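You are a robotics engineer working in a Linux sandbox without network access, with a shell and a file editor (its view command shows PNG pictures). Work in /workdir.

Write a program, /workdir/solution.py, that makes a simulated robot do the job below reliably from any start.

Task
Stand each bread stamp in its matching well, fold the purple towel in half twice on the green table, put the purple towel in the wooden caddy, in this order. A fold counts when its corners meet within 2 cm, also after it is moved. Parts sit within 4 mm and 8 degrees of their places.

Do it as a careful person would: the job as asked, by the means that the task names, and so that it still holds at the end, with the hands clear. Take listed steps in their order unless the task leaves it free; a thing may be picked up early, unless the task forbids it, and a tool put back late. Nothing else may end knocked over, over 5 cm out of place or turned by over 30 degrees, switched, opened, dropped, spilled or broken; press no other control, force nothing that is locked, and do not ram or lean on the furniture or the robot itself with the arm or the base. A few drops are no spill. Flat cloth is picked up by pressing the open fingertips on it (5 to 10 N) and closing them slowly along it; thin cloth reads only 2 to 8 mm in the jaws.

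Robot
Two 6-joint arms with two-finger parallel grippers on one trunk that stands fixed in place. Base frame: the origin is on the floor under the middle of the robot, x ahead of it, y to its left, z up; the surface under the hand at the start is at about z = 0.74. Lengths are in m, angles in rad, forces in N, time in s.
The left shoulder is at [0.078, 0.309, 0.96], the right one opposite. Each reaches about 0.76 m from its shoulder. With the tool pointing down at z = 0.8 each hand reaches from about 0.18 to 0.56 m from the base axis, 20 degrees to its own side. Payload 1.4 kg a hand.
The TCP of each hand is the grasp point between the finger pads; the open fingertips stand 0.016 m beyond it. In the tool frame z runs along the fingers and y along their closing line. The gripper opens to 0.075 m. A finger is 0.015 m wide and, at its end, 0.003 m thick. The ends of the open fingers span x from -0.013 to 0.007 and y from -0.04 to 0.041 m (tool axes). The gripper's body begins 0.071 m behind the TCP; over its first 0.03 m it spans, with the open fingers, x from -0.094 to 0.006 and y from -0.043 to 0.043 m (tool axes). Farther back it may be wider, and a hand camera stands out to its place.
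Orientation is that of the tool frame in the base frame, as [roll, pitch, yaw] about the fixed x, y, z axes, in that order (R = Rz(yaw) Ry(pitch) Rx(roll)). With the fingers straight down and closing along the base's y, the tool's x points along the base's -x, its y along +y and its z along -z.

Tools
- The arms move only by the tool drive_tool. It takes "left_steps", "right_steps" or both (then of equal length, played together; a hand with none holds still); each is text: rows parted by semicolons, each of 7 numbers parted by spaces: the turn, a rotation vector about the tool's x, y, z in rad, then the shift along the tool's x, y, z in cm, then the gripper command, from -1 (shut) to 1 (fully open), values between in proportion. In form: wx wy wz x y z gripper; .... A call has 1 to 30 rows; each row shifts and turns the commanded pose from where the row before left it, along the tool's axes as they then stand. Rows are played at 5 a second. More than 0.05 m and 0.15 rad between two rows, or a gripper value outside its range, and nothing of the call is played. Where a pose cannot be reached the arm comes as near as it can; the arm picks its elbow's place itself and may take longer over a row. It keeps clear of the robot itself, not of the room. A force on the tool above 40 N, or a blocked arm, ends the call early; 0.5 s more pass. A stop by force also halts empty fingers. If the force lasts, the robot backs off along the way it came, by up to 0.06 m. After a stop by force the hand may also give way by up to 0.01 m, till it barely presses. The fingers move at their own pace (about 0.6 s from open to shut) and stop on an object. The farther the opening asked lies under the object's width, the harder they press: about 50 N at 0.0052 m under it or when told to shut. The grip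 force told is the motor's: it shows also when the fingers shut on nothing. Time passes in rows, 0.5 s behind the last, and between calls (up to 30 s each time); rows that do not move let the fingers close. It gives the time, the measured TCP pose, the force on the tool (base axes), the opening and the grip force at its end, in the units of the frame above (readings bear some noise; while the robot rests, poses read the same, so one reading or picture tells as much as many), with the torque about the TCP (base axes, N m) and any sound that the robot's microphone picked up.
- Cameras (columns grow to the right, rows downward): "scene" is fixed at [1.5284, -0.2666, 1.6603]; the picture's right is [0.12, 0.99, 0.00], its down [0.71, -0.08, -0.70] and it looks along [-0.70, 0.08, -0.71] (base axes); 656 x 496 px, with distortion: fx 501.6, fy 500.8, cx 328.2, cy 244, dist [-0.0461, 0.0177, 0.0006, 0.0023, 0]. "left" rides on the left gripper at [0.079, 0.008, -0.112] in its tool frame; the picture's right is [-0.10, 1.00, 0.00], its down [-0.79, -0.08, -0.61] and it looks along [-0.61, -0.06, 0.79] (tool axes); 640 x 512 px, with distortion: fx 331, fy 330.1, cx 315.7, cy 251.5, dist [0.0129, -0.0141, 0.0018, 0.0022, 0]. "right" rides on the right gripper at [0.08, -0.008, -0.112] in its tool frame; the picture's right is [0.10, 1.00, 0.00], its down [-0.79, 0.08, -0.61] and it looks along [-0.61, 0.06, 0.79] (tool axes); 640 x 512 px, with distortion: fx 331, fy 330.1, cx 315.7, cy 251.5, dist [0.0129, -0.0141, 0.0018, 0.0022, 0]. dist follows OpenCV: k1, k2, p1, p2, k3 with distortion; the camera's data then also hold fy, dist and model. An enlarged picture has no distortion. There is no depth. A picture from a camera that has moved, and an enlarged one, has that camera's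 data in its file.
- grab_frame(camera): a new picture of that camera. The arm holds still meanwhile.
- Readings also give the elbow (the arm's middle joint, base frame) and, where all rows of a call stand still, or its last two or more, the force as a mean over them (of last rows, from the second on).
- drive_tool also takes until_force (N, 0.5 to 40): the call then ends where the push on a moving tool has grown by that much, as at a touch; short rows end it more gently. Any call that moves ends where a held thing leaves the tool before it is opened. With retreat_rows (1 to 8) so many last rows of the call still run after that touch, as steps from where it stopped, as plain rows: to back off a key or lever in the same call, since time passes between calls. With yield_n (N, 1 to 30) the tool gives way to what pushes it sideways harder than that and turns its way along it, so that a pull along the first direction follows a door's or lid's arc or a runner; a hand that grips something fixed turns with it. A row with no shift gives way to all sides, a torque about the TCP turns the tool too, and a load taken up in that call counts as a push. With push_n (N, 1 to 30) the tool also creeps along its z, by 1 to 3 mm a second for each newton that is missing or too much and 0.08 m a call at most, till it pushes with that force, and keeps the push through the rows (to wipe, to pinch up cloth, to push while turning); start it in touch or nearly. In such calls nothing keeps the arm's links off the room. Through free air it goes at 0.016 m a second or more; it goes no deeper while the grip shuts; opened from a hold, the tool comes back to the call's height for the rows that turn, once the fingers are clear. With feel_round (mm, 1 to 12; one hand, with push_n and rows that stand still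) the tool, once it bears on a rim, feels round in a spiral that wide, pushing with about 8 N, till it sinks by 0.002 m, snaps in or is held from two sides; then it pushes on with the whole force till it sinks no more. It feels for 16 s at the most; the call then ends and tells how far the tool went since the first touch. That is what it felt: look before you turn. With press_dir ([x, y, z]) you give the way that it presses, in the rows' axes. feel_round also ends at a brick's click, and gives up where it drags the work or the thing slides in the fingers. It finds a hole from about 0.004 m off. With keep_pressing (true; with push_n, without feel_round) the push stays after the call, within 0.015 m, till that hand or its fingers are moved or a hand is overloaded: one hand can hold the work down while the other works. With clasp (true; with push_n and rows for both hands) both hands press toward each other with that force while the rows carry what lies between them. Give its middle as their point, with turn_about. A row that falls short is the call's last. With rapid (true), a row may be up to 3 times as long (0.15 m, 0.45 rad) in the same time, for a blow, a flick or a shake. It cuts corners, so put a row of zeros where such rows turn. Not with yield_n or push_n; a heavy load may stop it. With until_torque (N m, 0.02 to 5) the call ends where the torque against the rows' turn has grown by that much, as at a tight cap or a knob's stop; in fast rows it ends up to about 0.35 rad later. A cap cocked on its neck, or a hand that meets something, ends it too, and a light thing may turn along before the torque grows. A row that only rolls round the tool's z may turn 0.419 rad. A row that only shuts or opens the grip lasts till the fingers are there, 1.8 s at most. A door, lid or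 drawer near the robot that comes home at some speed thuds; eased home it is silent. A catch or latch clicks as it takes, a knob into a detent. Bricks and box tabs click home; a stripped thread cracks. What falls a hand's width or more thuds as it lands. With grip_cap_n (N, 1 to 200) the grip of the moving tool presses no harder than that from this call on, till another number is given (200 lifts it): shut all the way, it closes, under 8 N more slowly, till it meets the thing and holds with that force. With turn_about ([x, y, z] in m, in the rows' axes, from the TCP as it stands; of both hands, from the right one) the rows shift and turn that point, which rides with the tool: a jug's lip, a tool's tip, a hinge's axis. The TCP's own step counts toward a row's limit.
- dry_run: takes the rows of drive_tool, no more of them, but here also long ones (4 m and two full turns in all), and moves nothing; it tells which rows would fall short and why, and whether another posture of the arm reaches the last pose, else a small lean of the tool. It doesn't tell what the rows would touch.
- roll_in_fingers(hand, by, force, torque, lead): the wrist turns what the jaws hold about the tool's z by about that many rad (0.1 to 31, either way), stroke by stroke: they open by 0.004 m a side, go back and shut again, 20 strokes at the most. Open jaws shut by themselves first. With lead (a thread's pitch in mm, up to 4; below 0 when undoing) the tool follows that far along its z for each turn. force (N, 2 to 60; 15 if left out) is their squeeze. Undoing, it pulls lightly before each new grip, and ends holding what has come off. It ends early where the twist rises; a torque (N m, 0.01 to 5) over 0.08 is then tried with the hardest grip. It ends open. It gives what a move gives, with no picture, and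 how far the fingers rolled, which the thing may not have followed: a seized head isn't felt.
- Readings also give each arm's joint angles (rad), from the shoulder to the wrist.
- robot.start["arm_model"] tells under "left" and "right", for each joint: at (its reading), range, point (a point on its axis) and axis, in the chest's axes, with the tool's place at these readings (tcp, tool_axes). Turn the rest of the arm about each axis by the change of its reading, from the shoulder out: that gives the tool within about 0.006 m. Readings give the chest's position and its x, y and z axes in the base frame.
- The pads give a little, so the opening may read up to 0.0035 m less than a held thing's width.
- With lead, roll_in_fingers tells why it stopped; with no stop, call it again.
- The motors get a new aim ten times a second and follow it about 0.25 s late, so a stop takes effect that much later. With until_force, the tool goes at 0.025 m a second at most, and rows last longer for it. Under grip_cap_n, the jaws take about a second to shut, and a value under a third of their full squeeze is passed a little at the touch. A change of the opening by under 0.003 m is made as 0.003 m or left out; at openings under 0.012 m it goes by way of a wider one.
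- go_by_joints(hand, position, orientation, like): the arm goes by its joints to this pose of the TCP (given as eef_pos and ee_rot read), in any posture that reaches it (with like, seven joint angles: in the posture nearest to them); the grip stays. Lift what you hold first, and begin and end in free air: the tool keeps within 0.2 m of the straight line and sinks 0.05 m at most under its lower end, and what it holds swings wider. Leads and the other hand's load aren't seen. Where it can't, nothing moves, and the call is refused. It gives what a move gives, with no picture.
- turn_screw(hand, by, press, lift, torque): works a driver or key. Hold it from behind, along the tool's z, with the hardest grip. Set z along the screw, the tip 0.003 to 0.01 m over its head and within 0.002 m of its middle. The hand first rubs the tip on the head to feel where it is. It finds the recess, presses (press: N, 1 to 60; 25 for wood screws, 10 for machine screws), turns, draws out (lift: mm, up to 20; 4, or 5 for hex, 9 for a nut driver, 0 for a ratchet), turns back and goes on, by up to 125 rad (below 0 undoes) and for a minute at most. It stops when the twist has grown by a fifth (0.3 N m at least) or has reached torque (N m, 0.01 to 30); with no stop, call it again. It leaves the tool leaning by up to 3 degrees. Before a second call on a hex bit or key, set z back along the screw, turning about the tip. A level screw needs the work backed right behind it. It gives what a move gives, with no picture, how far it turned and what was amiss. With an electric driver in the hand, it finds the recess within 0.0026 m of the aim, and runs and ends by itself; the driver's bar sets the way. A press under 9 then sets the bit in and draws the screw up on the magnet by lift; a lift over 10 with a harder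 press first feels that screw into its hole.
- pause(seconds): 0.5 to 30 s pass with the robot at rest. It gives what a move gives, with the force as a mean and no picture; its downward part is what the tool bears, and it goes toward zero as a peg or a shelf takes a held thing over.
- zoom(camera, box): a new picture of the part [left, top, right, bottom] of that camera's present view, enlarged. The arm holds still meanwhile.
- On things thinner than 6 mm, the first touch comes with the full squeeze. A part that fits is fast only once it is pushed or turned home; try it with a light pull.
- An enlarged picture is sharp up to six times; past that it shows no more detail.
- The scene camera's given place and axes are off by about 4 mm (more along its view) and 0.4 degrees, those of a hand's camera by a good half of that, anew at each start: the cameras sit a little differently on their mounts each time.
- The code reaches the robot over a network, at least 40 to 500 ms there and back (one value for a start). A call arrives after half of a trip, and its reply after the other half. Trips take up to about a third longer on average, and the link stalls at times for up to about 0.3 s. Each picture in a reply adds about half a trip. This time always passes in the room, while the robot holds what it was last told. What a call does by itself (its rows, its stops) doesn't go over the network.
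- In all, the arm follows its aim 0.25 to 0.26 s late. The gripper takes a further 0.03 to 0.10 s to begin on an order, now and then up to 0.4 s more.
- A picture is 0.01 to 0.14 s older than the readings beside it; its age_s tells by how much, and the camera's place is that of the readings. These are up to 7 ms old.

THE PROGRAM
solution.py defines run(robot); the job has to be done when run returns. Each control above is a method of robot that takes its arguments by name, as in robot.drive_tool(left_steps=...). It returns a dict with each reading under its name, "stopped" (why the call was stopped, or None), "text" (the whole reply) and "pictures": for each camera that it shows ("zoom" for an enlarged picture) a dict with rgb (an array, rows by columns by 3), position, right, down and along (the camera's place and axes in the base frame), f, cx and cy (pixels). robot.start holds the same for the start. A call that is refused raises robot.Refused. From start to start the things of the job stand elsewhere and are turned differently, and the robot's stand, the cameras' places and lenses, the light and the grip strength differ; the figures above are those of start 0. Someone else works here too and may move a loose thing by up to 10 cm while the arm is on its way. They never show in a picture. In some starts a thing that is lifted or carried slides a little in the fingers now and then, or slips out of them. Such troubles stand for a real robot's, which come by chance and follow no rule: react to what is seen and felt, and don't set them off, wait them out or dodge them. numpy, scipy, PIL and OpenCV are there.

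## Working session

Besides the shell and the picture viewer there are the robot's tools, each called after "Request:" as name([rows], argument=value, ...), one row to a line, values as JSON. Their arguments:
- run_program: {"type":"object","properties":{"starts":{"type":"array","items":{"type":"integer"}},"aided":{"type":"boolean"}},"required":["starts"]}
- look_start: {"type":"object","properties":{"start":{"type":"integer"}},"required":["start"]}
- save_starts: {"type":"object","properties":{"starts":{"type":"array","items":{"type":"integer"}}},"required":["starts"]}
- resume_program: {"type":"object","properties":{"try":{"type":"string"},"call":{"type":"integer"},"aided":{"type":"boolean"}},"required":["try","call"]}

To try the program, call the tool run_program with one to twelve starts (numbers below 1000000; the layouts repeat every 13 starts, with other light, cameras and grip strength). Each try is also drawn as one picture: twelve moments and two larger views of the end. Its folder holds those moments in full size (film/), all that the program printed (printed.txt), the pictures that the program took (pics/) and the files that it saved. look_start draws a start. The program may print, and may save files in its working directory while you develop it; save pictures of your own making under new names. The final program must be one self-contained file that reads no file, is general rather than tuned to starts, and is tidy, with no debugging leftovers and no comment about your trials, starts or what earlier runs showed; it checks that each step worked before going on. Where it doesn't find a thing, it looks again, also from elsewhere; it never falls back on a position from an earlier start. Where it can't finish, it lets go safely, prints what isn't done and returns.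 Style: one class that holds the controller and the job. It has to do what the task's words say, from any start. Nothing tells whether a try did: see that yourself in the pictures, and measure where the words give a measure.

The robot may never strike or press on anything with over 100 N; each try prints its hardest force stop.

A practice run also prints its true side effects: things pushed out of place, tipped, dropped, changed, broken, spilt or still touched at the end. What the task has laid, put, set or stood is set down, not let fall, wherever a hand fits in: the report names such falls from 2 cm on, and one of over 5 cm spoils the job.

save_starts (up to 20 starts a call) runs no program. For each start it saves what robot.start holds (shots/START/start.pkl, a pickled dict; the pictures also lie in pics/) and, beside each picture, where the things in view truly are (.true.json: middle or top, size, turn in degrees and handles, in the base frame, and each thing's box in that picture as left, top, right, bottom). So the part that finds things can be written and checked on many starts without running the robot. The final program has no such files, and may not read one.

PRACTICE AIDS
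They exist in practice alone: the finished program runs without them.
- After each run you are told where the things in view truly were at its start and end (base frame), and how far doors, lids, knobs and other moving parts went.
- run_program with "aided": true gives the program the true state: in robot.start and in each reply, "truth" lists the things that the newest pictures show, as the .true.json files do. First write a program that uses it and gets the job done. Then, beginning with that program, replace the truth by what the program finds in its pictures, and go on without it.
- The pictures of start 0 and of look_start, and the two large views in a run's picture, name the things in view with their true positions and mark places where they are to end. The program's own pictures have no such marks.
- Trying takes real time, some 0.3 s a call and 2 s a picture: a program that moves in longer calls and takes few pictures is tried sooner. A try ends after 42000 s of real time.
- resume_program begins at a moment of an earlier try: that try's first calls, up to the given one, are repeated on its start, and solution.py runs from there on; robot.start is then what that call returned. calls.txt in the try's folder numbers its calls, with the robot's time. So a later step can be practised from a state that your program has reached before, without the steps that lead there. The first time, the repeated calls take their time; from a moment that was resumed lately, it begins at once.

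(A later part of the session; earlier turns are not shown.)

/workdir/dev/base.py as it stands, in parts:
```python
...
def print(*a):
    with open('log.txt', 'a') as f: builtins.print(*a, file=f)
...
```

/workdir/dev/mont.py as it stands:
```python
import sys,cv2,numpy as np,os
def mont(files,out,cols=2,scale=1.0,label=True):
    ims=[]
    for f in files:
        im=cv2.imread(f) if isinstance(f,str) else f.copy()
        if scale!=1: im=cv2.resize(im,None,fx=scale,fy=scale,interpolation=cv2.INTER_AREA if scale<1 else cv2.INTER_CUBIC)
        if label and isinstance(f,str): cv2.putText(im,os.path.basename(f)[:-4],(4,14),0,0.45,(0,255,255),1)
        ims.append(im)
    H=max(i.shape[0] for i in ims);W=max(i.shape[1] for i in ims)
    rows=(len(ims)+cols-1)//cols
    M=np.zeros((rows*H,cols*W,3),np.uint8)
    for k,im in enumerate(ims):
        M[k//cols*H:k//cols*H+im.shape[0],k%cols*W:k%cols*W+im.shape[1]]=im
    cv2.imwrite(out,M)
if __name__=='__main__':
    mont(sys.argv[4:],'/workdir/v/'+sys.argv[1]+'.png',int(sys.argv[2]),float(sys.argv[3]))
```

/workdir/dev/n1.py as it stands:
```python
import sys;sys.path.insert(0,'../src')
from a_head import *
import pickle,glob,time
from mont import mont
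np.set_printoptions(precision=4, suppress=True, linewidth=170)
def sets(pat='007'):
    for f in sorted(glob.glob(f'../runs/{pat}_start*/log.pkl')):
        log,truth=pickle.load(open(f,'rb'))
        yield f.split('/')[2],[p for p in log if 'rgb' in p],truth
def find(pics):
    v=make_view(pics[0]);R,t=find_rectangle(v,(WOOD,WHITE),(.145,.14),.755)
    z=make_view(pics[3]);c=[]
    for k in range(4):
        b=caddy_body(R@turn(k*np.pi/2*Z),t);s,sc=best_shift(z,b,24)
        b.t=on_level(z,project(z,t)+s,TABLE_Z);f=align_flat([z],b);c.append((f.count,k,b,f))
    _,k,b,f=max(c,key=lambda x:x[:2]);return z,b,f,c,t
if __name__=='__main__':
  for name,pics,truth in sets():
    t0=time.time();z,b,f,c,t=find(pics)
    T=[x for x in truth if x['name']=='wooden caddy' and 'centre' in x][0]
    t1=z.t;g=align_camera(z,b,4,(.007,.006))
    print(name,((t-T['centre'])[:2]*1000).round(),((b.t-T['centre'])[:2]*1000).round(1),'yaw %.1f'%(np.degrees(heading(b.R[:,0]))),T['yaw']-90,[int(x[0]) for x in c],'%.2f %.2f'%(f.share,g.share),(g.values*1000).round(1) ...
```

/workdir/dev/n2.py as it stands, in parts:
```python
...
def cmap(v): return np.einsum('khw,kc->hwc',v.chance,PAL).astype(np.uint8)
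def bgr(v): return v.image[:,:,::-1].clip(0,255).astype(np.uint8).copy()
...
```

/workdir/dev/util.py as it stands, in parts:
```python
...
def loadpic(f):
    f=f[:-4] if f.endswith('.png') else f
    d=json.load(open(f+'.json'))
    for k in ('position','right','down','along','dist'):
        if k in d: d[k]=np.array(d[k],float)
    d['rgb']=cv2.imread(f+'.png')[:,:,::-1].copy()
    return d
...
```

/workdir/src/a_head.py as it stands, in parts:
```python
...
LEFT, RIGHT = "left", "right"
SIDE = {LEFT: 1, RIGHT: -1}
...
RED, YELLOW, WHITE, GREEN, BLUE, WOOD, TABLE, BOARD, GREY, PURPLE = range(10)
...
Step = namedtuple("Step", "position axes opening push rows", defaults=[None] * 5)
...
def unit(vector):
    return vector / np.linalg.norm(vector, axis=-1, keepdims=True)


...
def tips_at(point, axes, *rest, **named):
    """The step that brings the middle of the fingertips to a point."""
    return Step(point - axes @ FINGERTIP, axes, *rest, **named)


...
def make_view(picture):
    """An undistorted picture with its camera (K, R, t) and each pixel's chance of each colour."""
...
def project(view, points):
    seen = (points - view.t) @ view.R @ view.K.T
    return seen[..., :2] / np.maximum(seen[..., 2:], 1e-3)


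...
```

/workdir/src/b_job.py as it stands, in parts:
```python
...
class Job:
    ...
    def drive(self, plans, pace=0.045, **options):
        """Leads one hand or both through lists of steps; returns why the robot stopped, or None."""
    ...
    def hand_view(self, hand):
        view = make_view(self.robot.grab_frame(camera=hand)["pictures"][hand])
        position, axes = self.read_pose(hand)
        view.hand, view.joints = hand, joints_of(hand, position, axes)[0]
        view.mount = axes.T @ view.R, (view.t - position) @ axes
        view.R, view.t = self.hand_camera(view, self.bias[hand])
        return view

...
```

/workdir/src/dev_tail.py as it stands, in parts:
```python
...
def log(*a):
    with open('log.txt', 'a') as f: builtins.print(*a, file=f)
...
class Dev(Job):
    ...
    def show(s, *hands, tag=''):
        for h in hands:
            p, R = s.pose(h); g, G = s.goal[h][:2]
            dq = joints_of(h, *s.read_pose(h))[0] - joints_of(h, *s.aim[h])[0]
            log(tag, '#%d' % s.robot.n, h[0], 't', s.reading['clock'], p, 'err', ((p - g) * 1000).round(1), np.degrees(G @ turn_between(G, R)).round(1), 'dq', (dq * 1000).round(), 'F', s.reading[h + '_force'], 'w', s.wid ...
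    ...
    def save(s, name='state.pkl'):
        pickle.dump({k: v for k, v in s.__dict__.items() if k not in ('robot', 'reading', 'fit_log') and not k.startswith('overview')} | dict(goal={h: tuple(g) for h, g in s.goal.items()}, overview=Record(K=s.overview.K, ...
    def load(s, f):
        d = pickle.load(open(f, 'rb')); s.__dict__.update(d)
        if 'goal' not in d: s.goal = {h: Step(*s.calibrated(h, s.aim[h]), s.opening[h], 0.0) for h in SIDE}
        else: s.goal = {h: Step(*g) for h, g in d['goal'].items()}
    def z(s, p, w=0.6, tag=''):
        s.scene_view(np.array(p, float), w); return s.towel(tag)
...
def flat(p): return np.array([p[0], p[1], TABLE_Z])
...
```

```bash
cd /workdir; cat src/build.sh src/last.sh; cat runs/016_start4/log.txt; ls runs/016_start4 runs/016_start4/pics
```

```text
#!/bin/sh
# build.sh experiment.py
cd /workdir/src; cat a_head.py b_job.py $(ls c_*.py 2>/dev/null) dev_tail.py "$1" > ../solution.py; python -c "import ast;ast.parse(open('../solution.py').read())"
#!/bin/sh
# last.sh N cols scale
cd /workdir; date; d=$(ls -d runs/* | tail -1); echo $d $(ls $d | grep pkl) last call $(tail -n 1 $d/calls.txt); cat $d/log.txt; grep -A12 Traceback $d/printed.txt; python dev/mont.py a ${2:-3} ${3:-0.8} $(ls $d/pics/*.png | tail -${1:-6})
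TOWEL start #0 [[0.667, -0.042, 0.741], [0.354, 0.006, 0.742], [0.281, -0.449, 0.741], [0.594, -0.497, 0.741]] d01,02,03,12,13,23 [317. 561. 461. 461. 557. 317.] top 0.742 open 1.0
TOWEL aligned #3 [[0.661, -0.038, 0.741], [0.349, 0.012, 0.742], [0.287, -0.443, 0.741], [0.602, -0.473, 0.741]] d01,02,03,12,13,23 [316. 551. 439. 459. 547. 316.] top 0.757 open 1.0
[array([[ 0.1266,  0.992 , -0.    ],
       [-0.    , -0.    , -1.    ]]), array([[ 0.1266,  0.992 , -0.    ],
       [-0.    , -0.    , -1.    ]])]
press #7 l t 54.2 [ 0.3667 -0.0343  0.7579] err [ 0.9 -0.1  3.9] [-0.1  0.5  0.4] dq [ -5. -43. -37.  43.  15.   2.] F [-3.1, 3.8, 9.5] w 0.0454 0.0
press #7 r t 54.2 [ 0.3135 -0.3984  0.7533] err [-2.5  1.7 -0.7] [-0.3  1.2  0.3] dq [ 10. -22. -17.  28. -15.   5.] F [-2.6, -0.5, 5.6] w 0.0449 0.1
pinch #8 l t 56.6 [ 0.3748 -0.0353  0.7581] err [-11.8   1.6   4.1] [0.8 1.9 0.2] dq [ 10. -56. -14.  59.   7.  14.] F [-3.6, 0.1, 10.2] w 0.0028 10.4
pinch #8 r t 56.6 [ 0.325  -0.3977  0.7535] err [-11.8   5.1  -0.5] [0.7 3.  0.5] dq [  5. -24. -14.  60. -17.  -4.] F [-2.3, -0.2, 5.7] w 0.0025 11.8
again #9 l t 58.7 [ 0.3761 -0.0359  0.7582] err [-10.5   1.    4.2] [ 0.8  1.8 -0. ] dq [ 10. -53. -21.  60.   8.   9.] F [-2.9, 1.4, 10.4] w 0.0023 43.5
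again #9 r t 58.7 [ 0.3232 -0.3962  0.7547] err [-13.5   6.6   0.7] [1.1 3.3 0.5] dq [  4. -27. -13.  71. -21.  -4.] F [-0.9, -0.4, 0.8] w 0.002 56.9
None
 #12 l t 61.9 [ 0.3409 -0.0324  0.8689] err [ 2.4 -1.6 -5.1] [-0.5  0.2  0.1] dq [ -5.  10.   1. -16.  -9.  -4.] F [5.7, -7.8, 0.2] w 0.0023 43.6
 #12 r t 61.9 [ 0.2922 -0.3944  0.8741] err [3.5 2.2 0.1] [-0.   0.2  0. ] dq [ 15.   9. -10.   3.   2.  15.] F [0.8, 0.4, -0.8] w 0.002 57.6
TOWEL up #13 [[0.572, -0.027, 0.741], [0.325, -0.003, 0.836], [0.272, -0.436, 0.851], [0.49, -0.48, 0.741]] d01,02,03,12,13,23 [266. 519. 460. 436. 514. 248.] top 0.876 open 0.76
None
 #14 l t 63.6 [ 0.4073 -0.0422  0.8756] err [-0.1 -1.4  1.7] [-0.4  0.  -0.1] dq [ 0. -2. -4.  1. -5. -1.] F [-4.6, 5.2, -1.6] w 0.0023 42.8
 #14 r t 63.6 [ 0.3448 -0.404   0.8764] err [2.7 2.  2.4] [-0.2 -0.4  0.2] dq [10. -6. -4.  1.  0.  6.] F [-3.8, 0.6, -1.1] w 0.002 56.9
TOWEL vertical #15 [[0.569, -0.026, 0.741], [0.392, -0.018, 0.84], [0.323, -0.446, 0.854], [0.491, -0.48, 0.741]] d01,02,03,12,13,23 [203. 500. 461. 434. 483. 205.] top 0.879 open 0.57
None
 #16 l t 66.3 [ 0.5159 -0.06    0.7806] err [-1.1 -1.5  1.2] [-0.1  0.3 -0.2] dq [  2.   3. -12.  12.  -5.  -1.] F [-8.7, 7.2, 0.5] w 0.0023 43.2
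 #16 r t 66.3 [ 0.4552 -0.4243  0.7854] err [-0.2  2.1  4.4] [0.3 0.1 0.3] dq [ 3. -8. -5. 16. -4. -3.] F [-4.9, 2.4, 0.6] w 0.002 56.9
TOWEL down #17 [[0.569, -0.026, 0.741], [0.502, -0.041, 0.746], [0.432, -0.463, 0.764], [0.49, -0.48, 0.741]] d01,02,03,12,13,23 [ 69. 459. 461. 428. 439.  65.] top 0.788 open 0.48
TOWEL folded #20 [[0.569, -0.026, 0.741], [0.498, -0.028, 0.747], [0.428, -0.465, 0.744], [0.49, -0.48, 0.741]] d01,02,03,12,13,23 [ 71. 461. 461. 443. 452.  64.] top 0.762 open 0.48
real 226.6273546218872
runs/016_start4:
006_state.pkl
013_state.pkl
017_state.pkl
020_state.pkl
calls.txt
film
film.png
log.txt
pics
printed.txt
solution.py

runs/016_start4/pics:
032_zoom.json
032_zoom.png
036_zoom.json
036_zoom.png
038_left.json
038_left.png
039_right.json
039_right.png
044_left.json
044_left.png
045_right.json
045_right.png
048_zoom.json
048_zoom.png
050_zoom.json
050_zoom.png
052_zoom.json
052_zoom.png
056_zoom.json
056_zoom.png
```

View /workdir/v/a.png

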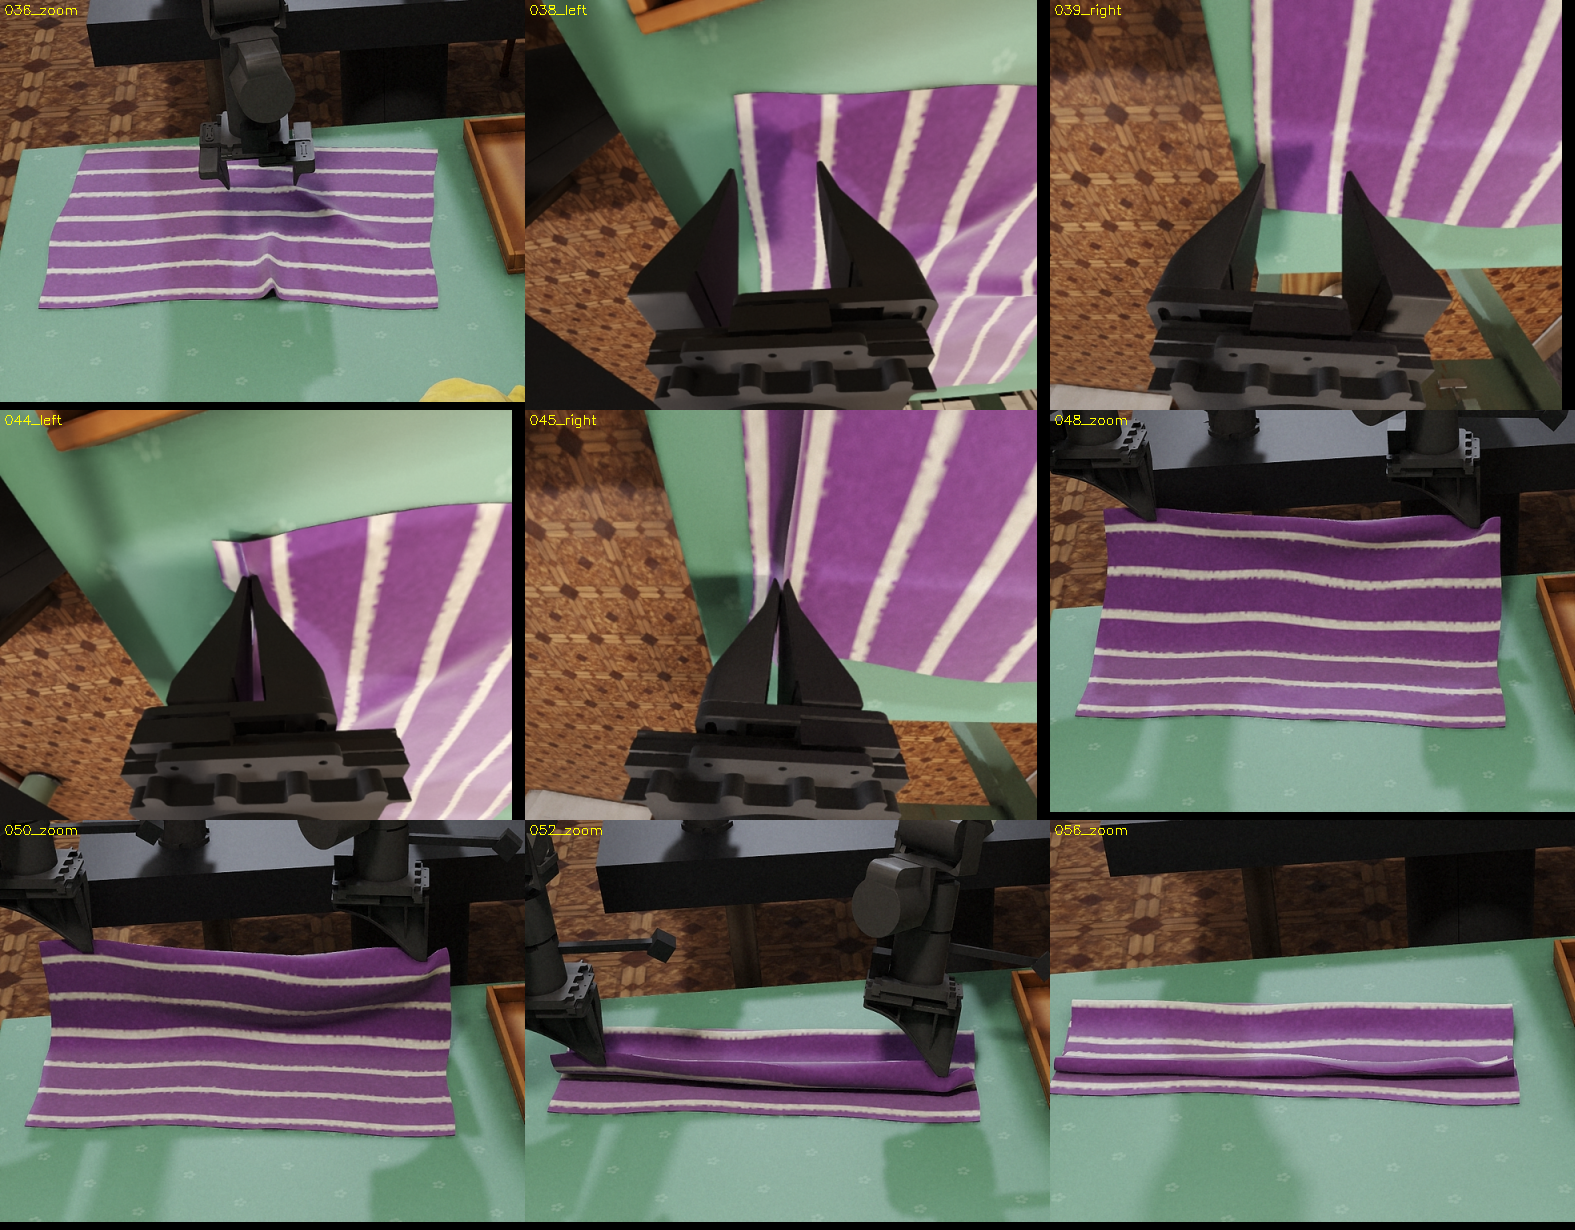

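```bash
cd /workdir/src; cat > e8.py <<'EOF'
def run(robot):
    j = Dev(robot); j.load('/workdir/runs/016_start4/013_state.pkl'); t0 = time.time()
    base = j.base
    def go(P, **kw):
        log(j.drive({h: [tips_at(p, j.leaned(h, p, base[h]), push=0) for p in P[h]] for h in SIDE}, **kw)); j.show(*SIDE)
    FL, FR = flat([0.572, -0.027]) + j.off, flat([0.49, -0.48]) + j.off
    ey = unit(FL - FR); ex = np.cross(ey, Z); E = {LEFT: FL - 0.045 * ey, RIGHT: FR + 0.045 * ey}
    zt = 0.105
    go({h: [E[h] - 0.175 * ex + zt * Z, E[h] - 0.10 * ex + 0.065 * Z] for h in SIDE}, pace=0.02); j.hand_view(LEFT)
    go({h: [E[h] - 0.036 * ex + 0.012 * Z] for h in SIDE}, pace=0.018); j.hand_view(LEFT); j.corners([0.45, -0.22, 0.76], 0.6, 'down'); j.save()
    G = dict(j.goal)
    j.drive({h: [Step(opening=0.045, rows=2)] for h in SIDE}); j.hand_view(LEFT)
    j.drive({h: [Step(G[h][0] + 0.06 * Z + 0.02 * ex, rows=3)] for h in SIDE}); j.hand_view(LEFT)
    j.z([0.45, -0.22, 0.74], 0.55, 'folded'); j.save(); log('real', time.time() - t0)
EOF
./build.sh e8.py; grep -n . ../runs/016_start4/calls.txt | sed -n '33,38p' | cut -c1-150
```

```text
33:33 58.8 s grab_frame
34:34 59.1 s grab_frame
35:35 61.9 s drive_tool
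36:36 62.0 s zoom
37:37 63.6 s drive_tool
38:38 63.7 s zoom
```

Request:
resume_program(try="016_start4", call=36, aided=true)

```text
start 4: the program crashed; ended at 69 s after 7 calls; force stops 0; side effects: bc towel is still touched; picture: runs/017_start4/film.png
truly, at the start (base frame, m): wooden caddy middle [0.47, 0.19, 0.755], turned 90.0 degrees; smallest bread stamp middle [0.479, 0.393, 0.796], turned 92.0 degrees; small bread stamp middle [0.612, 0.427, 0.796], turned 101.0 degrees; medium bread stamp middle [0.342, 0.416, 0.796], turned -164.0 degrees; large bread stamp middle [0.418, 0.391, 0.796], turned 92.0 degrees; largest bread stamp middle [0.546, 0.395, 0.796], turned 92.0 degrees; purple towel middle [0.457, -0.304, 0.741], its own corners [[0.643, -0.087, 0.741], [0.329, -0.055, 0.742], [0.278, -0.513, 0.741], [0.593, -0.546, 0.74]], 100% lying open; green table top [0.67, 0.07, 0.74], turned 90.0 degrees; wooden caddy top [0.47, 0.154, 0.748], turned 90.0 degrees; stamp board middle [0.482, 0.393, 0.745], turned 92.0 degrees
truly, at the end (base frame, m): wooden caddy middle [0.47, 0.19, 0.755], turned 90.0 degrees; smallest bread stamp middle [0.479, 0.393, 0.796], turned 92.0 degrees; small bread stamp middle [0.612, 0.427, 0.796], turned 101.0 degrees; medium bread stamp middle [0.342, 0.416, 0.796], turned -164.0 degrees; large bread stamp middle [0.418, 0.391, 0.796], turned 92.0 degrees; largest bread stamp middle [0.546, 0.395, 0.796], turned 92.0 degrees; purple towel middle [0.462, -0.246, 0.743], its own corners [[0.571, -0.027, 0.741], [0.493, -0.048, 0.745], [0.454, -0.468, 0.752], [0.49, -0.48, 0.741]], 47% lying open; green table top [0.67, 0.07, 0.74], turned 90.0 degrees; wooden caddy top [0.47, 0.154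, 0.748], turned 90.0 degrees; yellow t-shirt middle [0.917, -0.039, 0.772], its own corners (two of the hem, then the upper outer ends) [[0.996, -0.035, 0.741], [0.924, -0.043, 0.741], [0.868, 0.059, 0.741], [0.972, -0.116, 0.741]], the middle of its top edge [0.833, -0.016, 0.745], 21% lying open
Traceback (most recent call last):
  File "solution.py", line 651, in run
    j.drive({h: [Step(G[h][0] + 0.06 * Z + 0.02 * ex, rows=3)] for h in SIDE}); j.hand_view(LEFT)
    ~~~~~~~^^^^^^^^^^^^^^^^^^^^^^^^^^^^^^^^^^^^^^^^^^^^^^^^^^^^^^^^^^^^^^^^^^^
  File "solution.py", line 435, in drive
    raise Trouble(f"the {hand} hand can't reach that far")
<run_path>.Trouble: the left hand can't reach that far
```

```bash
cd /workdir/src; ./last.sh 6 3 0.7
```

```text
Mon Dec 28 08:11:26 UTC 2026
runs/017_start4 005_state.pkl last call 43 68.6 s grab_frame
None
 #1 l t 64.5 [ 0.4684 -0.0505  0.8234] err [-1.1  0.3  3.1] [-0.2  0.5 -0. ] dq [ -2.  -1. -12.  17. -10.  -0.] F [-2.1, 1.4, 0.5] w 0.0023 43.0
 #1 r t 64.5 [ 0.405  -0.4143  0.8243] err [-1.1  3.2  3.3] [0.2 0.4 0.4] dq [ 7. -6. -5. 19. -0.  0.] F [-2.6, 1.0, -0.4] w 0.002 56.6
None
 #3 l t 66.5 [ 0.5296 -0.0632  0.7695] err [-0.6 -2.4  3.4] [-0.4  0.3 -0.1] dq [  1.   4. -23.  19.  -9.   2.] F [-9.3, 7.3, 2.4] w 0.0023 43.4
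 #3 r t 66.5 [ 0.471  -0.4266  0.7728] err [1.9 2.3 4.8] [-0.  -0.2  0.4] dq [ 6. -8. -6. 11. -1. -0.] F [-2.1, 0.0, 1.8] w 0.002 56.8
TOWEL down #5 [[0.579, -0.029, 0.741], [0.512, -0.043, 0.744], [0.447, -0.466, 0.754], [0.49, -0.48, 0.741]] d01,02,03,12,13,23 [ 69. 457. 460. 428. 438.  47.] top 0.776 open 0.48
Traceback (most recent call last):
  File "solution.py", line 651, in run
    j.drive({h: [Step(G[h][0] + 0.06 * Z + 0.02 * ex, rows=3)] for h in SIDE}); j.hand_view(LEFT)
    ~~~~~~~^^^^^^^^^^^^^^^^^^^^^^^^^^^^^^^^^^^^^^^^^^^^^^^^^^^^^^^^^^^^^^^^^^^
  File "solution.py", line 435, in drive
    raise Trouble(f"the {hand} hand can't reach that far")
<run_path>.Trouble: the left hand can't reach that far
```

View /workdir/v/a.png

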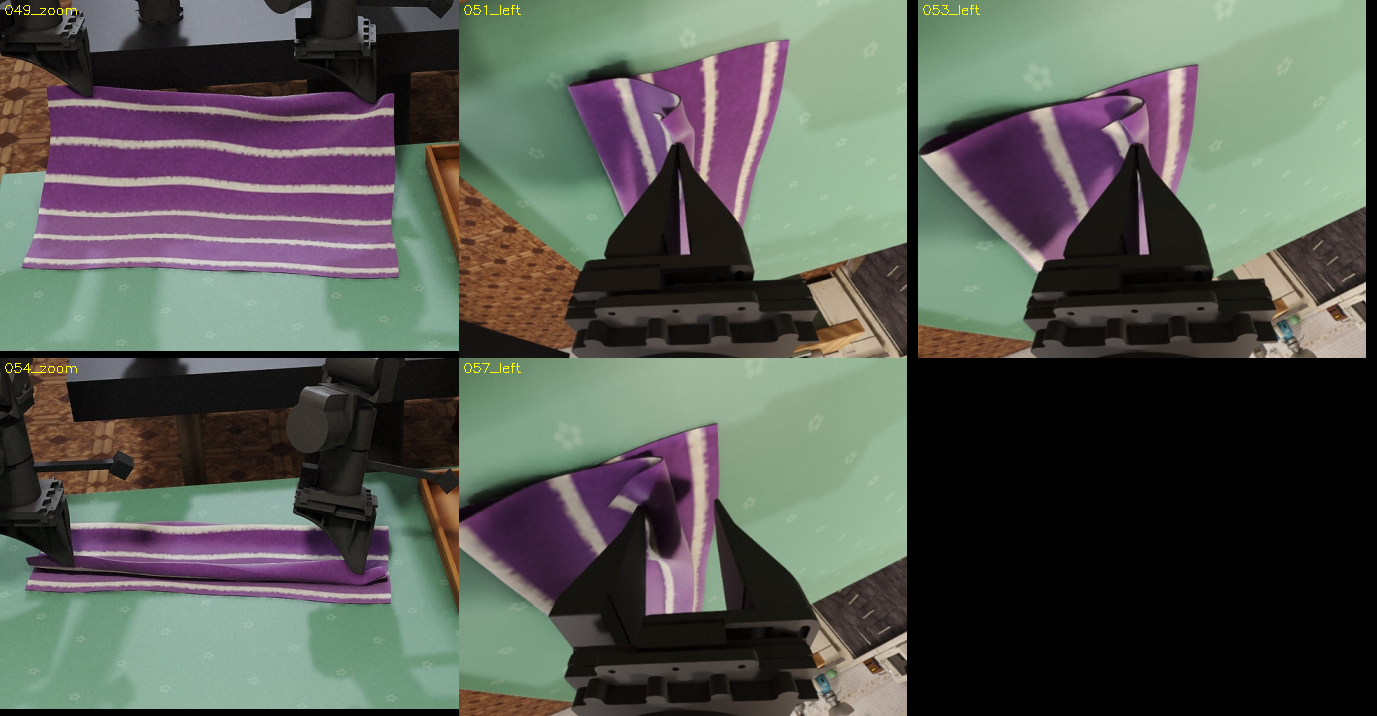

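```bash
cd /workdir; python -c "
import cv2,numpy as np
a=cv2.imread('runs/017_start4/pics/051_left.png')[60:300,130:430]
b=cv2.imread('runs/017_start4/pics/057_left.png')[80:320,130:430]
c=cv2.imread('runs/016_start4/pics/056_zoom.png')[190:330,400:656]
o=np.hstack([cv2.resize(a,None,fx=2.2,fy=2.2,interpolation=cv2.INTER_CUBIC),cv2.resize(b,None,fx=2.2,fy=2.2,interpolation=cv2.INTER_CUBIC)])
cv2.imwrite('v/a.png',o)"; cat runs/016_start4/pics/038_left.json; cat runs/016_start4/pics/038_left.true.json 2>/dev/null | head -c 1500; cat dev/util.py dev/n2.py | head -80
```

```text
{"position": [0.3927, 0.0455, 0.8998], "right": [0.9558, -0.2933, -0.025], "down": [-0.2169, -0.7592, 0.6136], "along": [-0.1989, -0.581, -0.7892], "f": 331.0, "cx": 315.7, "cy": 251.5, "fy": 330.1, "dist": [0.0129, -0.0141, 0.0018, 0.0022, 0], "model": "radial", "age_s": 0.033}import numpy as np, cv2, json, pickle, glob, os
from scipy.spatial.transform import Rotation as Rot
from scipy.optimize import least_squares
np.set_printoptions(precision=4, suppress=True, linewidth=170)
def loadpic(f):
    f=f[:-4] if f.endswith('.png') else f
    d=json.load(open(f+'.json'))
    for k in ('position','right','down','along','dist'):
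        if k in d: d[k]=np.array(d[k],float)
    d['rgb']=cv2.imread(f+'.png')[:,:,::-1].copy()
    return d
def camR(p): return np.stack([p['right'],p['down'],p['along']],1)
def K(p): return np.array([[p['f'],0,p['cx']],[0,p.get('fy',p['f']),p['cy']],[0,0,1.]])
def proj(p,P):
    Q=(np.atleast_2d(P)-p['position'])@camR(p)
    return cv2.projectPoints(Q.reshape(-1,1,3),np.zeros(3),np.zeros(3),K(p),p.get('dist',np.zeros(5)))[0].reshape(-1,2)
def ray(p,uv):
    n=cv2.undistortPoints(np.array(uv,float).reshape(-1,1,2),K(p),p.get('dist',np.zeros(5))).reshape(-1,2)
    return np.c_[n,np.ones(len(n))]@camR(p).T
def onz(p,uv,z):
    d=ray(p,uv); return p['position']+d*((z-p['position'][2])/d[:,2])[:,None]
def ortho(p,z,x0,x1,y0,y1,res=0.0005):
    xs=np.arange(x0,x1,res);ys=np.arange(y0,y1,res)
    X,Y=np.meshgrid(xs,ys,indexing='ij')
    uv=proj(p,np.c_[X.ravel(),Y.ravel(),np.full(X.size,z)]).astype(np.float32).reshape(*X.shape,2)
    return cv2.remap(p['rgb'],uv[...,0],uv[...,1],cv2.INTER_CUBIC)
def save(n,rgb): cv2.imwrite(f'/workdir/v/{n}.png',np.ascontiguousarray(rgb[:,:,::-1]))
from n1 import *
PAL=np.array([(0,0,255),(0,255,255),(255,255,255),(0,255,0),(255,80,0),(0,110,200),(150,190,100),(180,220,255),(90,90,90),(200,0,200)],np.float32)
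def cmap(v): return np.einsum('khw,kc->hwc',v.chance,PAL).astype(np.uint8)
def bgr(v): return v.image[:,:,::-1].clip(0,255).astype(np.uint8).copy()
if __name__=='__main__':
  ims=[]
  for name,pics,truth in sets():
    out=[]
    for i in (3,6):
        v=make_view(pics[i]);l=np.log(v.image+6);m=v.chance[TABLE]>.5
        out.append(np.median(np.c_[l[m][:,0]-l[m][:,1],l[m][:,2]-l[m][:,1],l[m][:,1]],0).round(2))
    print(name,*out)
    if name.split('start')[1] in ('5','19'):
        for i in (3,6):
            v=make_view(pics[i]);ims+=[cv2.resize(x,(640,500)) for x in(bgr(v),cmap(v))]
  mont(ims,'../v/a.png',4,0.7)
```

View /workdir/v/a.png

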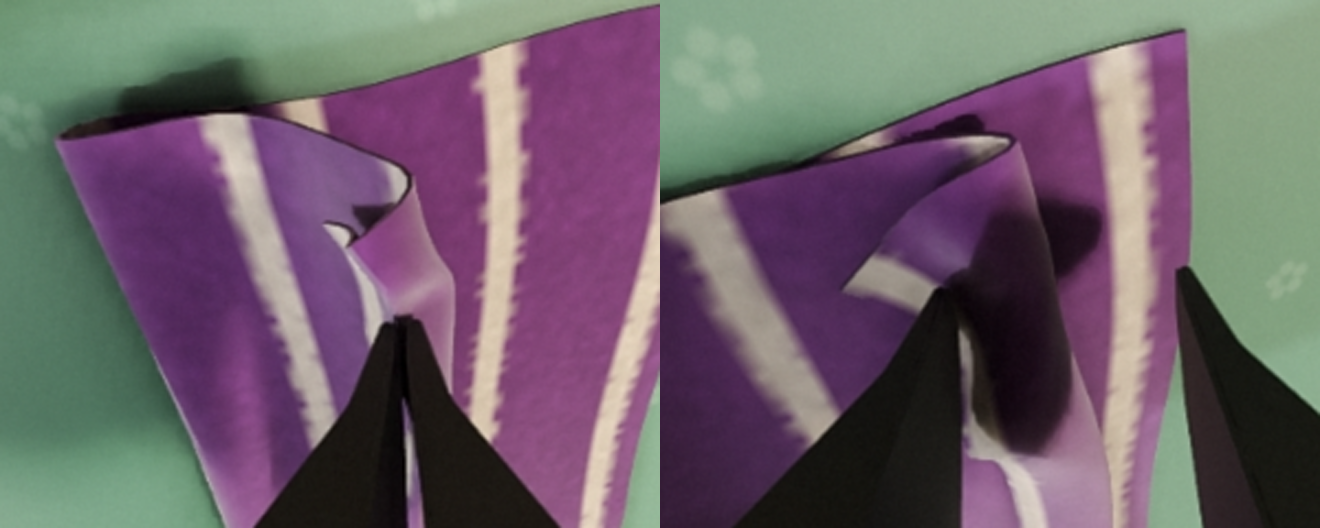

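```bash
cd /workdir; cat runs/012_start4/log.txt | cut -c1-260; sed -n '/^def run/,$p' runs/012_start4/solution.py; python dev/mont.py a 3 0.7 $(ls runs/012_start4/pics/*.png | tail -6)
```

```text
TOWEL hang #2 [[0.342, 0.003, 0.764], [0.343, 0.005, 0.778], [0.371, -0.04, 0.782], [0.389, -0.025, 0.771]] d01,02,03,12,13,23 [14. 55. 55. 53. 55. 26.] top 1.009 open 0.08
TOWEL broom #4 [[0.33, -0.046, 0.741], [0.335, -0.041, 0.742], [0.358, -0.071, 0.741], [0.391, -0.065, 0.741]] d01,02,03,12,13,23 [ 7. 38. 64. 38. 61. 34.] top 0.938 open 0.14
TOWEL laid #6 [[0.322, -0.08, 0.741], [0.325, -0.091, 0.743], [0.348, -0.107, 0.741], [0.382, -0.103, 0.741]] d01,02,03,12,13,23 [12. 37. 64. 28. 58. 34.] top 0.784 open 0.28
TOWEL folded #9 [[0.322, -0.08, 0.741], [0.325, -0.091, 0.743], [0.348, -0.107, 0.741], [0.382, -0.103, 0.741]] d01,02,03,12,13,23 [12. 37. 64. 28. 58. 34.] top 0.783 open 0.28
tilt [ 0.435   0.     -0.9004]
pinch #12 l t 113.9 [ 0.4213 -0.1401  0.7644] err [10.6 -8.2 27.3] [-1.5 -2.9  0.3] dq [  1. -32. -34.  14.  25.  -2.] F [-1.9, 2.4, 7.0] w 0.0062 7.1
lift #14 l t 116.8 [ 0.363  -0.0973  1.0072] err [ 0.5  0.6 -6.5] [ 1.1  0.3 -0.1] dq [ 1. 15. -5.  6.  7. -4.] F [-5.4, 6.6, -5.1] w 0.0019 57.5
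TOWEL hang #15 [[0.379, -0.025, 0.807], [0.3, -0.072, 0.952], [0.356, -0.106, 0.741], [0.389, -0.106, 0.741]] d01,02,03,12,13,23 [172. 107. 105. 221. 232.  33.] top 1.003 open 0.2
real 265.02283692359924
def run(robot):
    j = Dev(robot); j.load('/workdir/runs/011_start4/014_state.pkl'); t0 = time.time()
    R = j.Rm; x = 0.42; y0 = j.caddy.t[1] - 0.21
    def at(dy, z, lean=0.0, w=None, n=None): return (np.array([x, y0 - dy, TABLE_Z + z]), turn(lean * X) @ R, w, n)
    R2 = tool_axes(0, 0.3); R = R2
    j.tips({RIGHT: [at(0, 0.25)]}, pace=0.03); j.z([0.42, -0.05, 0.85], 0.5, 'hang')
    j.tips({RIGHT: [at(0.015, 0.215), at(0.045, 0.19, 0.1), at(0.10, 0.18, 0.2)]}, pace=0.015); j.z([0.42, -0.08, 0.83], 0.5, 'broom')
    R = tool_axes(0, 0.1)
    j.tips({RIGHT: [at(0.17, 0.125, 0.35), at(0.235, 0.06, 0.5), at(0.28, 0.022, 0.6)]}, pace=0.02); j.z([0.42, -0.17, 0.76], 0.5, 'laid')
    p, A, *_ = at(0.28, 0.022, 0.6)
    j.tips({RIGHT: [(p, A, 0.035, 3), (p - 0.04 * A[:, 2] - 0.01 * Y, A, None, 3), (p + 0.15 * Z - 0.08 * Y, A)]}); j.park(RIGHT)
    C = j.z([0.42, -0.17, 0.74], 0.4, 'folded') + j.off; j.save()
    # transfer
    c = flat(C.mean(0)); M = c + 0.07 * X - 0.034 * Y
    R = j.cloth_axes(LEFT, [M + 0.05 * Z, M - 0.02 * Z], Y); log('tilt', R[:, 2])
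    j.travel(LEFT, M + 0.05 * Z - R @ FINGERTIP, R, 0.05); j.hand_view(LEFT); j.M, j.Rm = M, R; j.save()
    j.tips({LEFT: [(M + 0.008 * Z, R), (M - 0.016 * Z, R, None, 3), (M - 0.016 * Z, R, None, 1), (M - 0.016 * Z, R, 0, 8)]}); j.show(LEFT, tag='pinch')
    j.hand_view(LEFT)
    R2 = turn(0.35 * np.cross(unit(M - flat(shoulder(LEFT))), Z)) @ tool_axes(0, 0.1)
    j.tips({LEFT: [(M + 0.05 * Z, R, None, 3), (M + 0.26 * Z - 0.05 * X + 0.03 * Y, R2, None, 7)]}); j.show(LEFT, tag='lift'); j.z(M + 0.13 * Z, 0.5, 'hang')
    j.save(); log('real', time.time() - t0)
```

View /workdir/v/a.png

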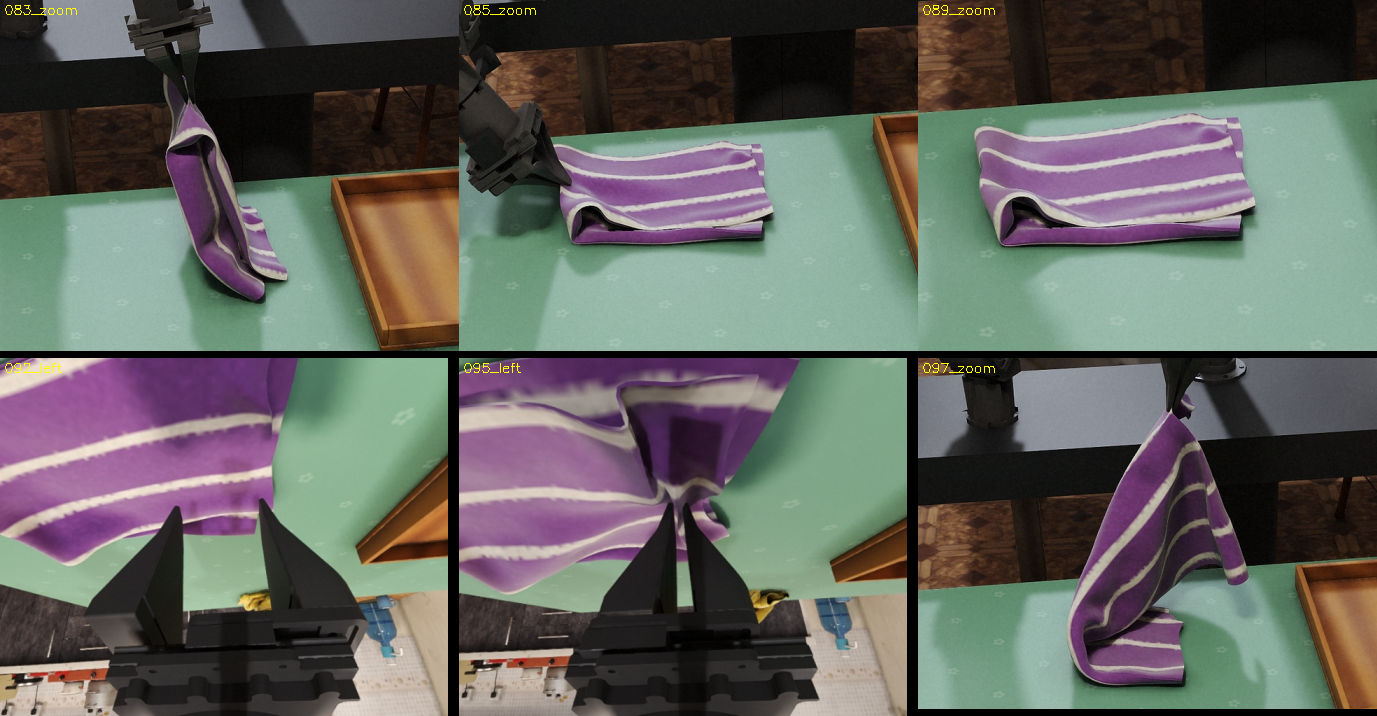

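```bash
cd /workdir/dev; cat n1.py | head -30; cat mont.py; cat > f1.py <<'EOF'
from n2 import *
ims=[]
for name,pics,truth in list(sets())[:6]:
    v=make_view(pics[6]); im=bgr(v)
    ims.append(cv2.resize(im[170:260,190:450],None,fx=2,fy=2,interpolation=cv2.INTER_CUBIC))
mont(ims,'../v/a.png',3,1)
EOF
python f1.py
```

```text
import sys;sys.path.insert(0,'../src')
from a_head import *
import pickle,glob,time
from mont import mont
np.set_printoptions(precision=4, suppress=True, linewidth=170)
def sets(pat='007'):
    for f in sorted(glob.glob(f'../runs/{pat}_start*/log.pkl')):
        log,truth=pickle.load(open(f,'rb'))
        yield f.split('/')[2],[p for p in log if 'rgb' in p],truth
def find(pics):
    v=make_view(pics[0]);R,t=find_rectangle(v,(WOOD,WHITE),(.145,.14),.755)
    z=make_view(pics[3]);c=[]
    for k in range(4):
        b=caddy_body(R@turn(k*np.pi/2*Z),t);s,sc=best_shift(z,b,24)
        b.t=on_level(z,project(z,t)+s,TABLE_Z);f=align_flat([z],b);c.append((f.count,k,b,f))
    _,k,b,f=max(c,key=lambda x:x[:2]);return z,b,f,c,t
if __name__=='__main__':
  for name,pics,truth in sets():
    t0=time.time();z,b,f,c,t=find(pics)
    T=[x for x in truth if x['name']=='wooden caddy' and 'centre' in x][0]
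    t1=z.t;g=align_camera(z,b,4,(.007,.006))
    print(name,((t-T['centre'])[:2]*1000).round(),((b.t-T['centre'])[:2]*1000).round(1),'yaw %.1f'%(np.degrees(heading(b.R[:,0]))),T['yaw']-90,[int(x[0]) for x in c],'%.2f %.2f'%(f.share,g.share),(g.values*1000).round(1),'%.1fs'%(time.time()-t0))
import sys,cv2,numpy as np,os
def mont(files,out,cols=2,scale=1.0,label=True):
    ims=[]
    for f in files:
        im=cv2.imread(f) if isinstance(f,str) else f.copy()
        if scale!=1: im=cv2.resize(im,None,fx=scale,fy=scale,interpolation=cv2.INTER_AREA if scale<1 else cv2.INTER_CUBIC)
        if label and isinstance(f,str): cv2.putText(im,os.path.basename(f)[:-4],(4,14),0,0.45,(0,255,255),1)
        ims.append(im)
    H=max(i.shape[0] for i in ims);W=max(i.shape[1] for i in ims)
    rows=(len(ims)+cols-1)//cols
    M=np.zeros((rows*H,cols*W,3),np.uint8)
    for k,im in enumerate(ims):
        M[k//cols*H:k//cols*H+im.shape[0],k%cols*W:k%cols*W+im.shape[1]]=im
    cv2.imwrite(out,M)
if __name__=='__main__':
    mont(sys.argv[4:],'/workdir/v/'+sys.argv[1]+'.png',int(sys.argv[2]),float(sys.argv[3]))
```

View /workdir/v/a.png

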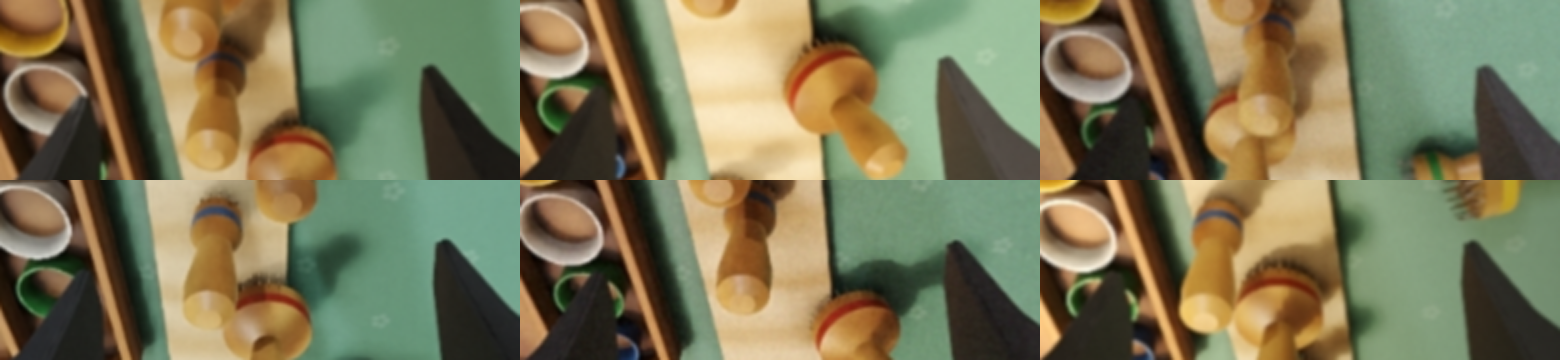

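```bash
cd /workdir/dev; cat > f2.py <<'EOF'
from n2 import *
# mean finger mask over aligned starts, left camera
MOUNT=np.array([0.079,0.008,-0.112]);Rm=Rotation.from_matrix(np.array([[-0.10,1,0],[-0.79,-0.08,-0.61],[-0.61,-0.06,0.79]]).T).as_matrix()
st=pickle.load(open('../shots/0/start.pkl','rb'))
for h in SIDE:
    p=st['pictures'][h];R=Rotation.from_euler('xyz',st[h+'_ee_rot']).as_matrix()
    print(h,(np.array(p['position'])-st[h+'_eef_pos'])@R,(R.T@np.stack([p[k] for k in('right','down','along')],1)).T)
def fing(v): return v.chance[GREY]+1-np.clip((v.image.max(2)-8)/20,0,1)
ims=[]
for name,pics,truth in list(sets())[:6]:
    vs=[make_view(p) for p in pics[6:9]]
    m=np.min([fing(v) for v in vs],0)
    im=cv2.resize(cv2.cvtColor((m*255).clip(0,255).astype(np.uint8)[170:290,190:450],cv2.COLOR_GRAY2BGR),None,fx=2,fy=2,interpolation=cv2.INTER_CUBIC)
    v=Record(K=vs[0].K,R=Rm,t=MOUNT)
    for s in(1,-1):
        P=np.array([[x,s*(0.0375+y),z] for x,y,z in[(.007,0,.016),(.007,.003,.016),(-.013,0,.016),(-.013,.003,.016),(.007,0,-.01),(.007,.01,-.01),(-.025,0,-.01)]])
        px=(project(v,P)-[190,170]+.5)*2-.5
        cv2.polylines(im,[cv2.convexHull(px.astype(np.float32)).round().astype(int)],True,(0,0,255))
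    ims.append(im)
mont(ims,'../v/a.png',3,1)
EOF
python f2.py
```

```text
left [ 0.0793  0.0077 -0.1114] [[-0.0981  0.9952  0.0005]
 [-0.7884 -0.0774 -0.6104]
 [-0.6073 -0.0604  0.7921]]
right [ 0.0803 -0.0079 -0.1116] [[ 0.0978  0.9953 -0.0003]
 [-0.7875  0.077  -0.6115]
 [-0.6085  0.06    0.7913]]
```

View /workdir/v/a.png

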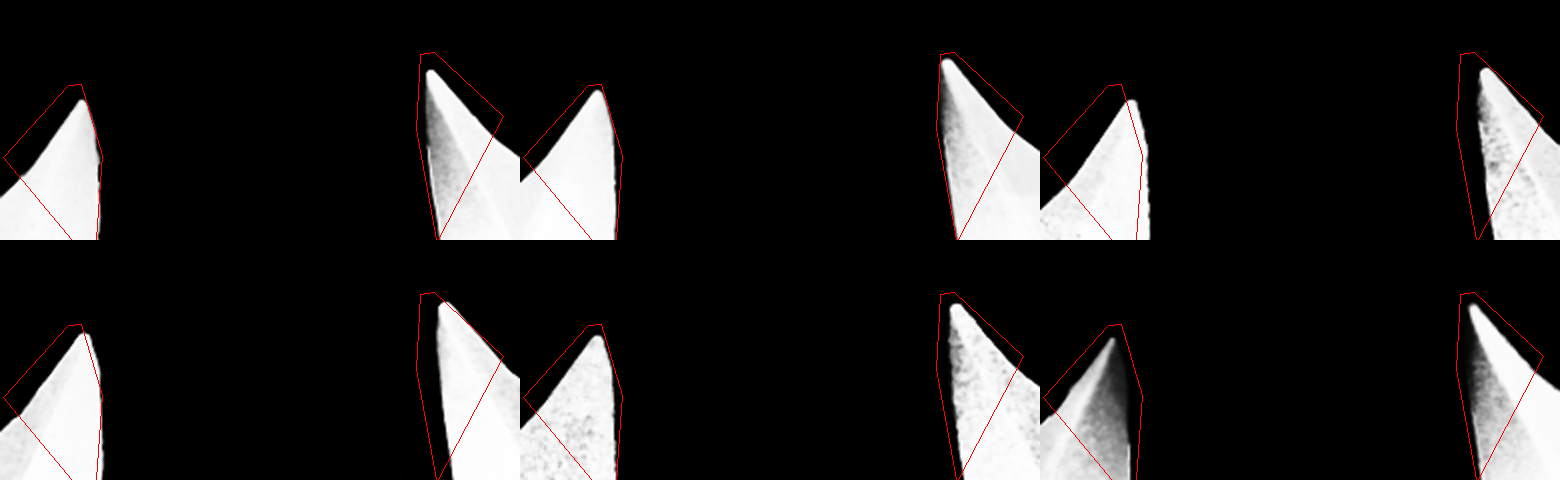

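```bash
cd /workdir/dev; cat > f3.py <<'EOF'
from n2 import *
from util import loadpic
ims=[]
S=list(sets())
for k in (1,5,7):
    v=make_view(S[k][1][5]);ims+=[cv2.resize(x,(640,490)) for x in(bgr(v),cmap(v))]
v=make_view(loadpic('../runs/016_start4/pics/039_right'));ims+=[cv2.resize(x,(640,490)) for x in(bgr(v),cmap(v))]
mont(ims,'../v/a.png',4,0.6)
EOF
python f3.py
```

```text
(no output)
```

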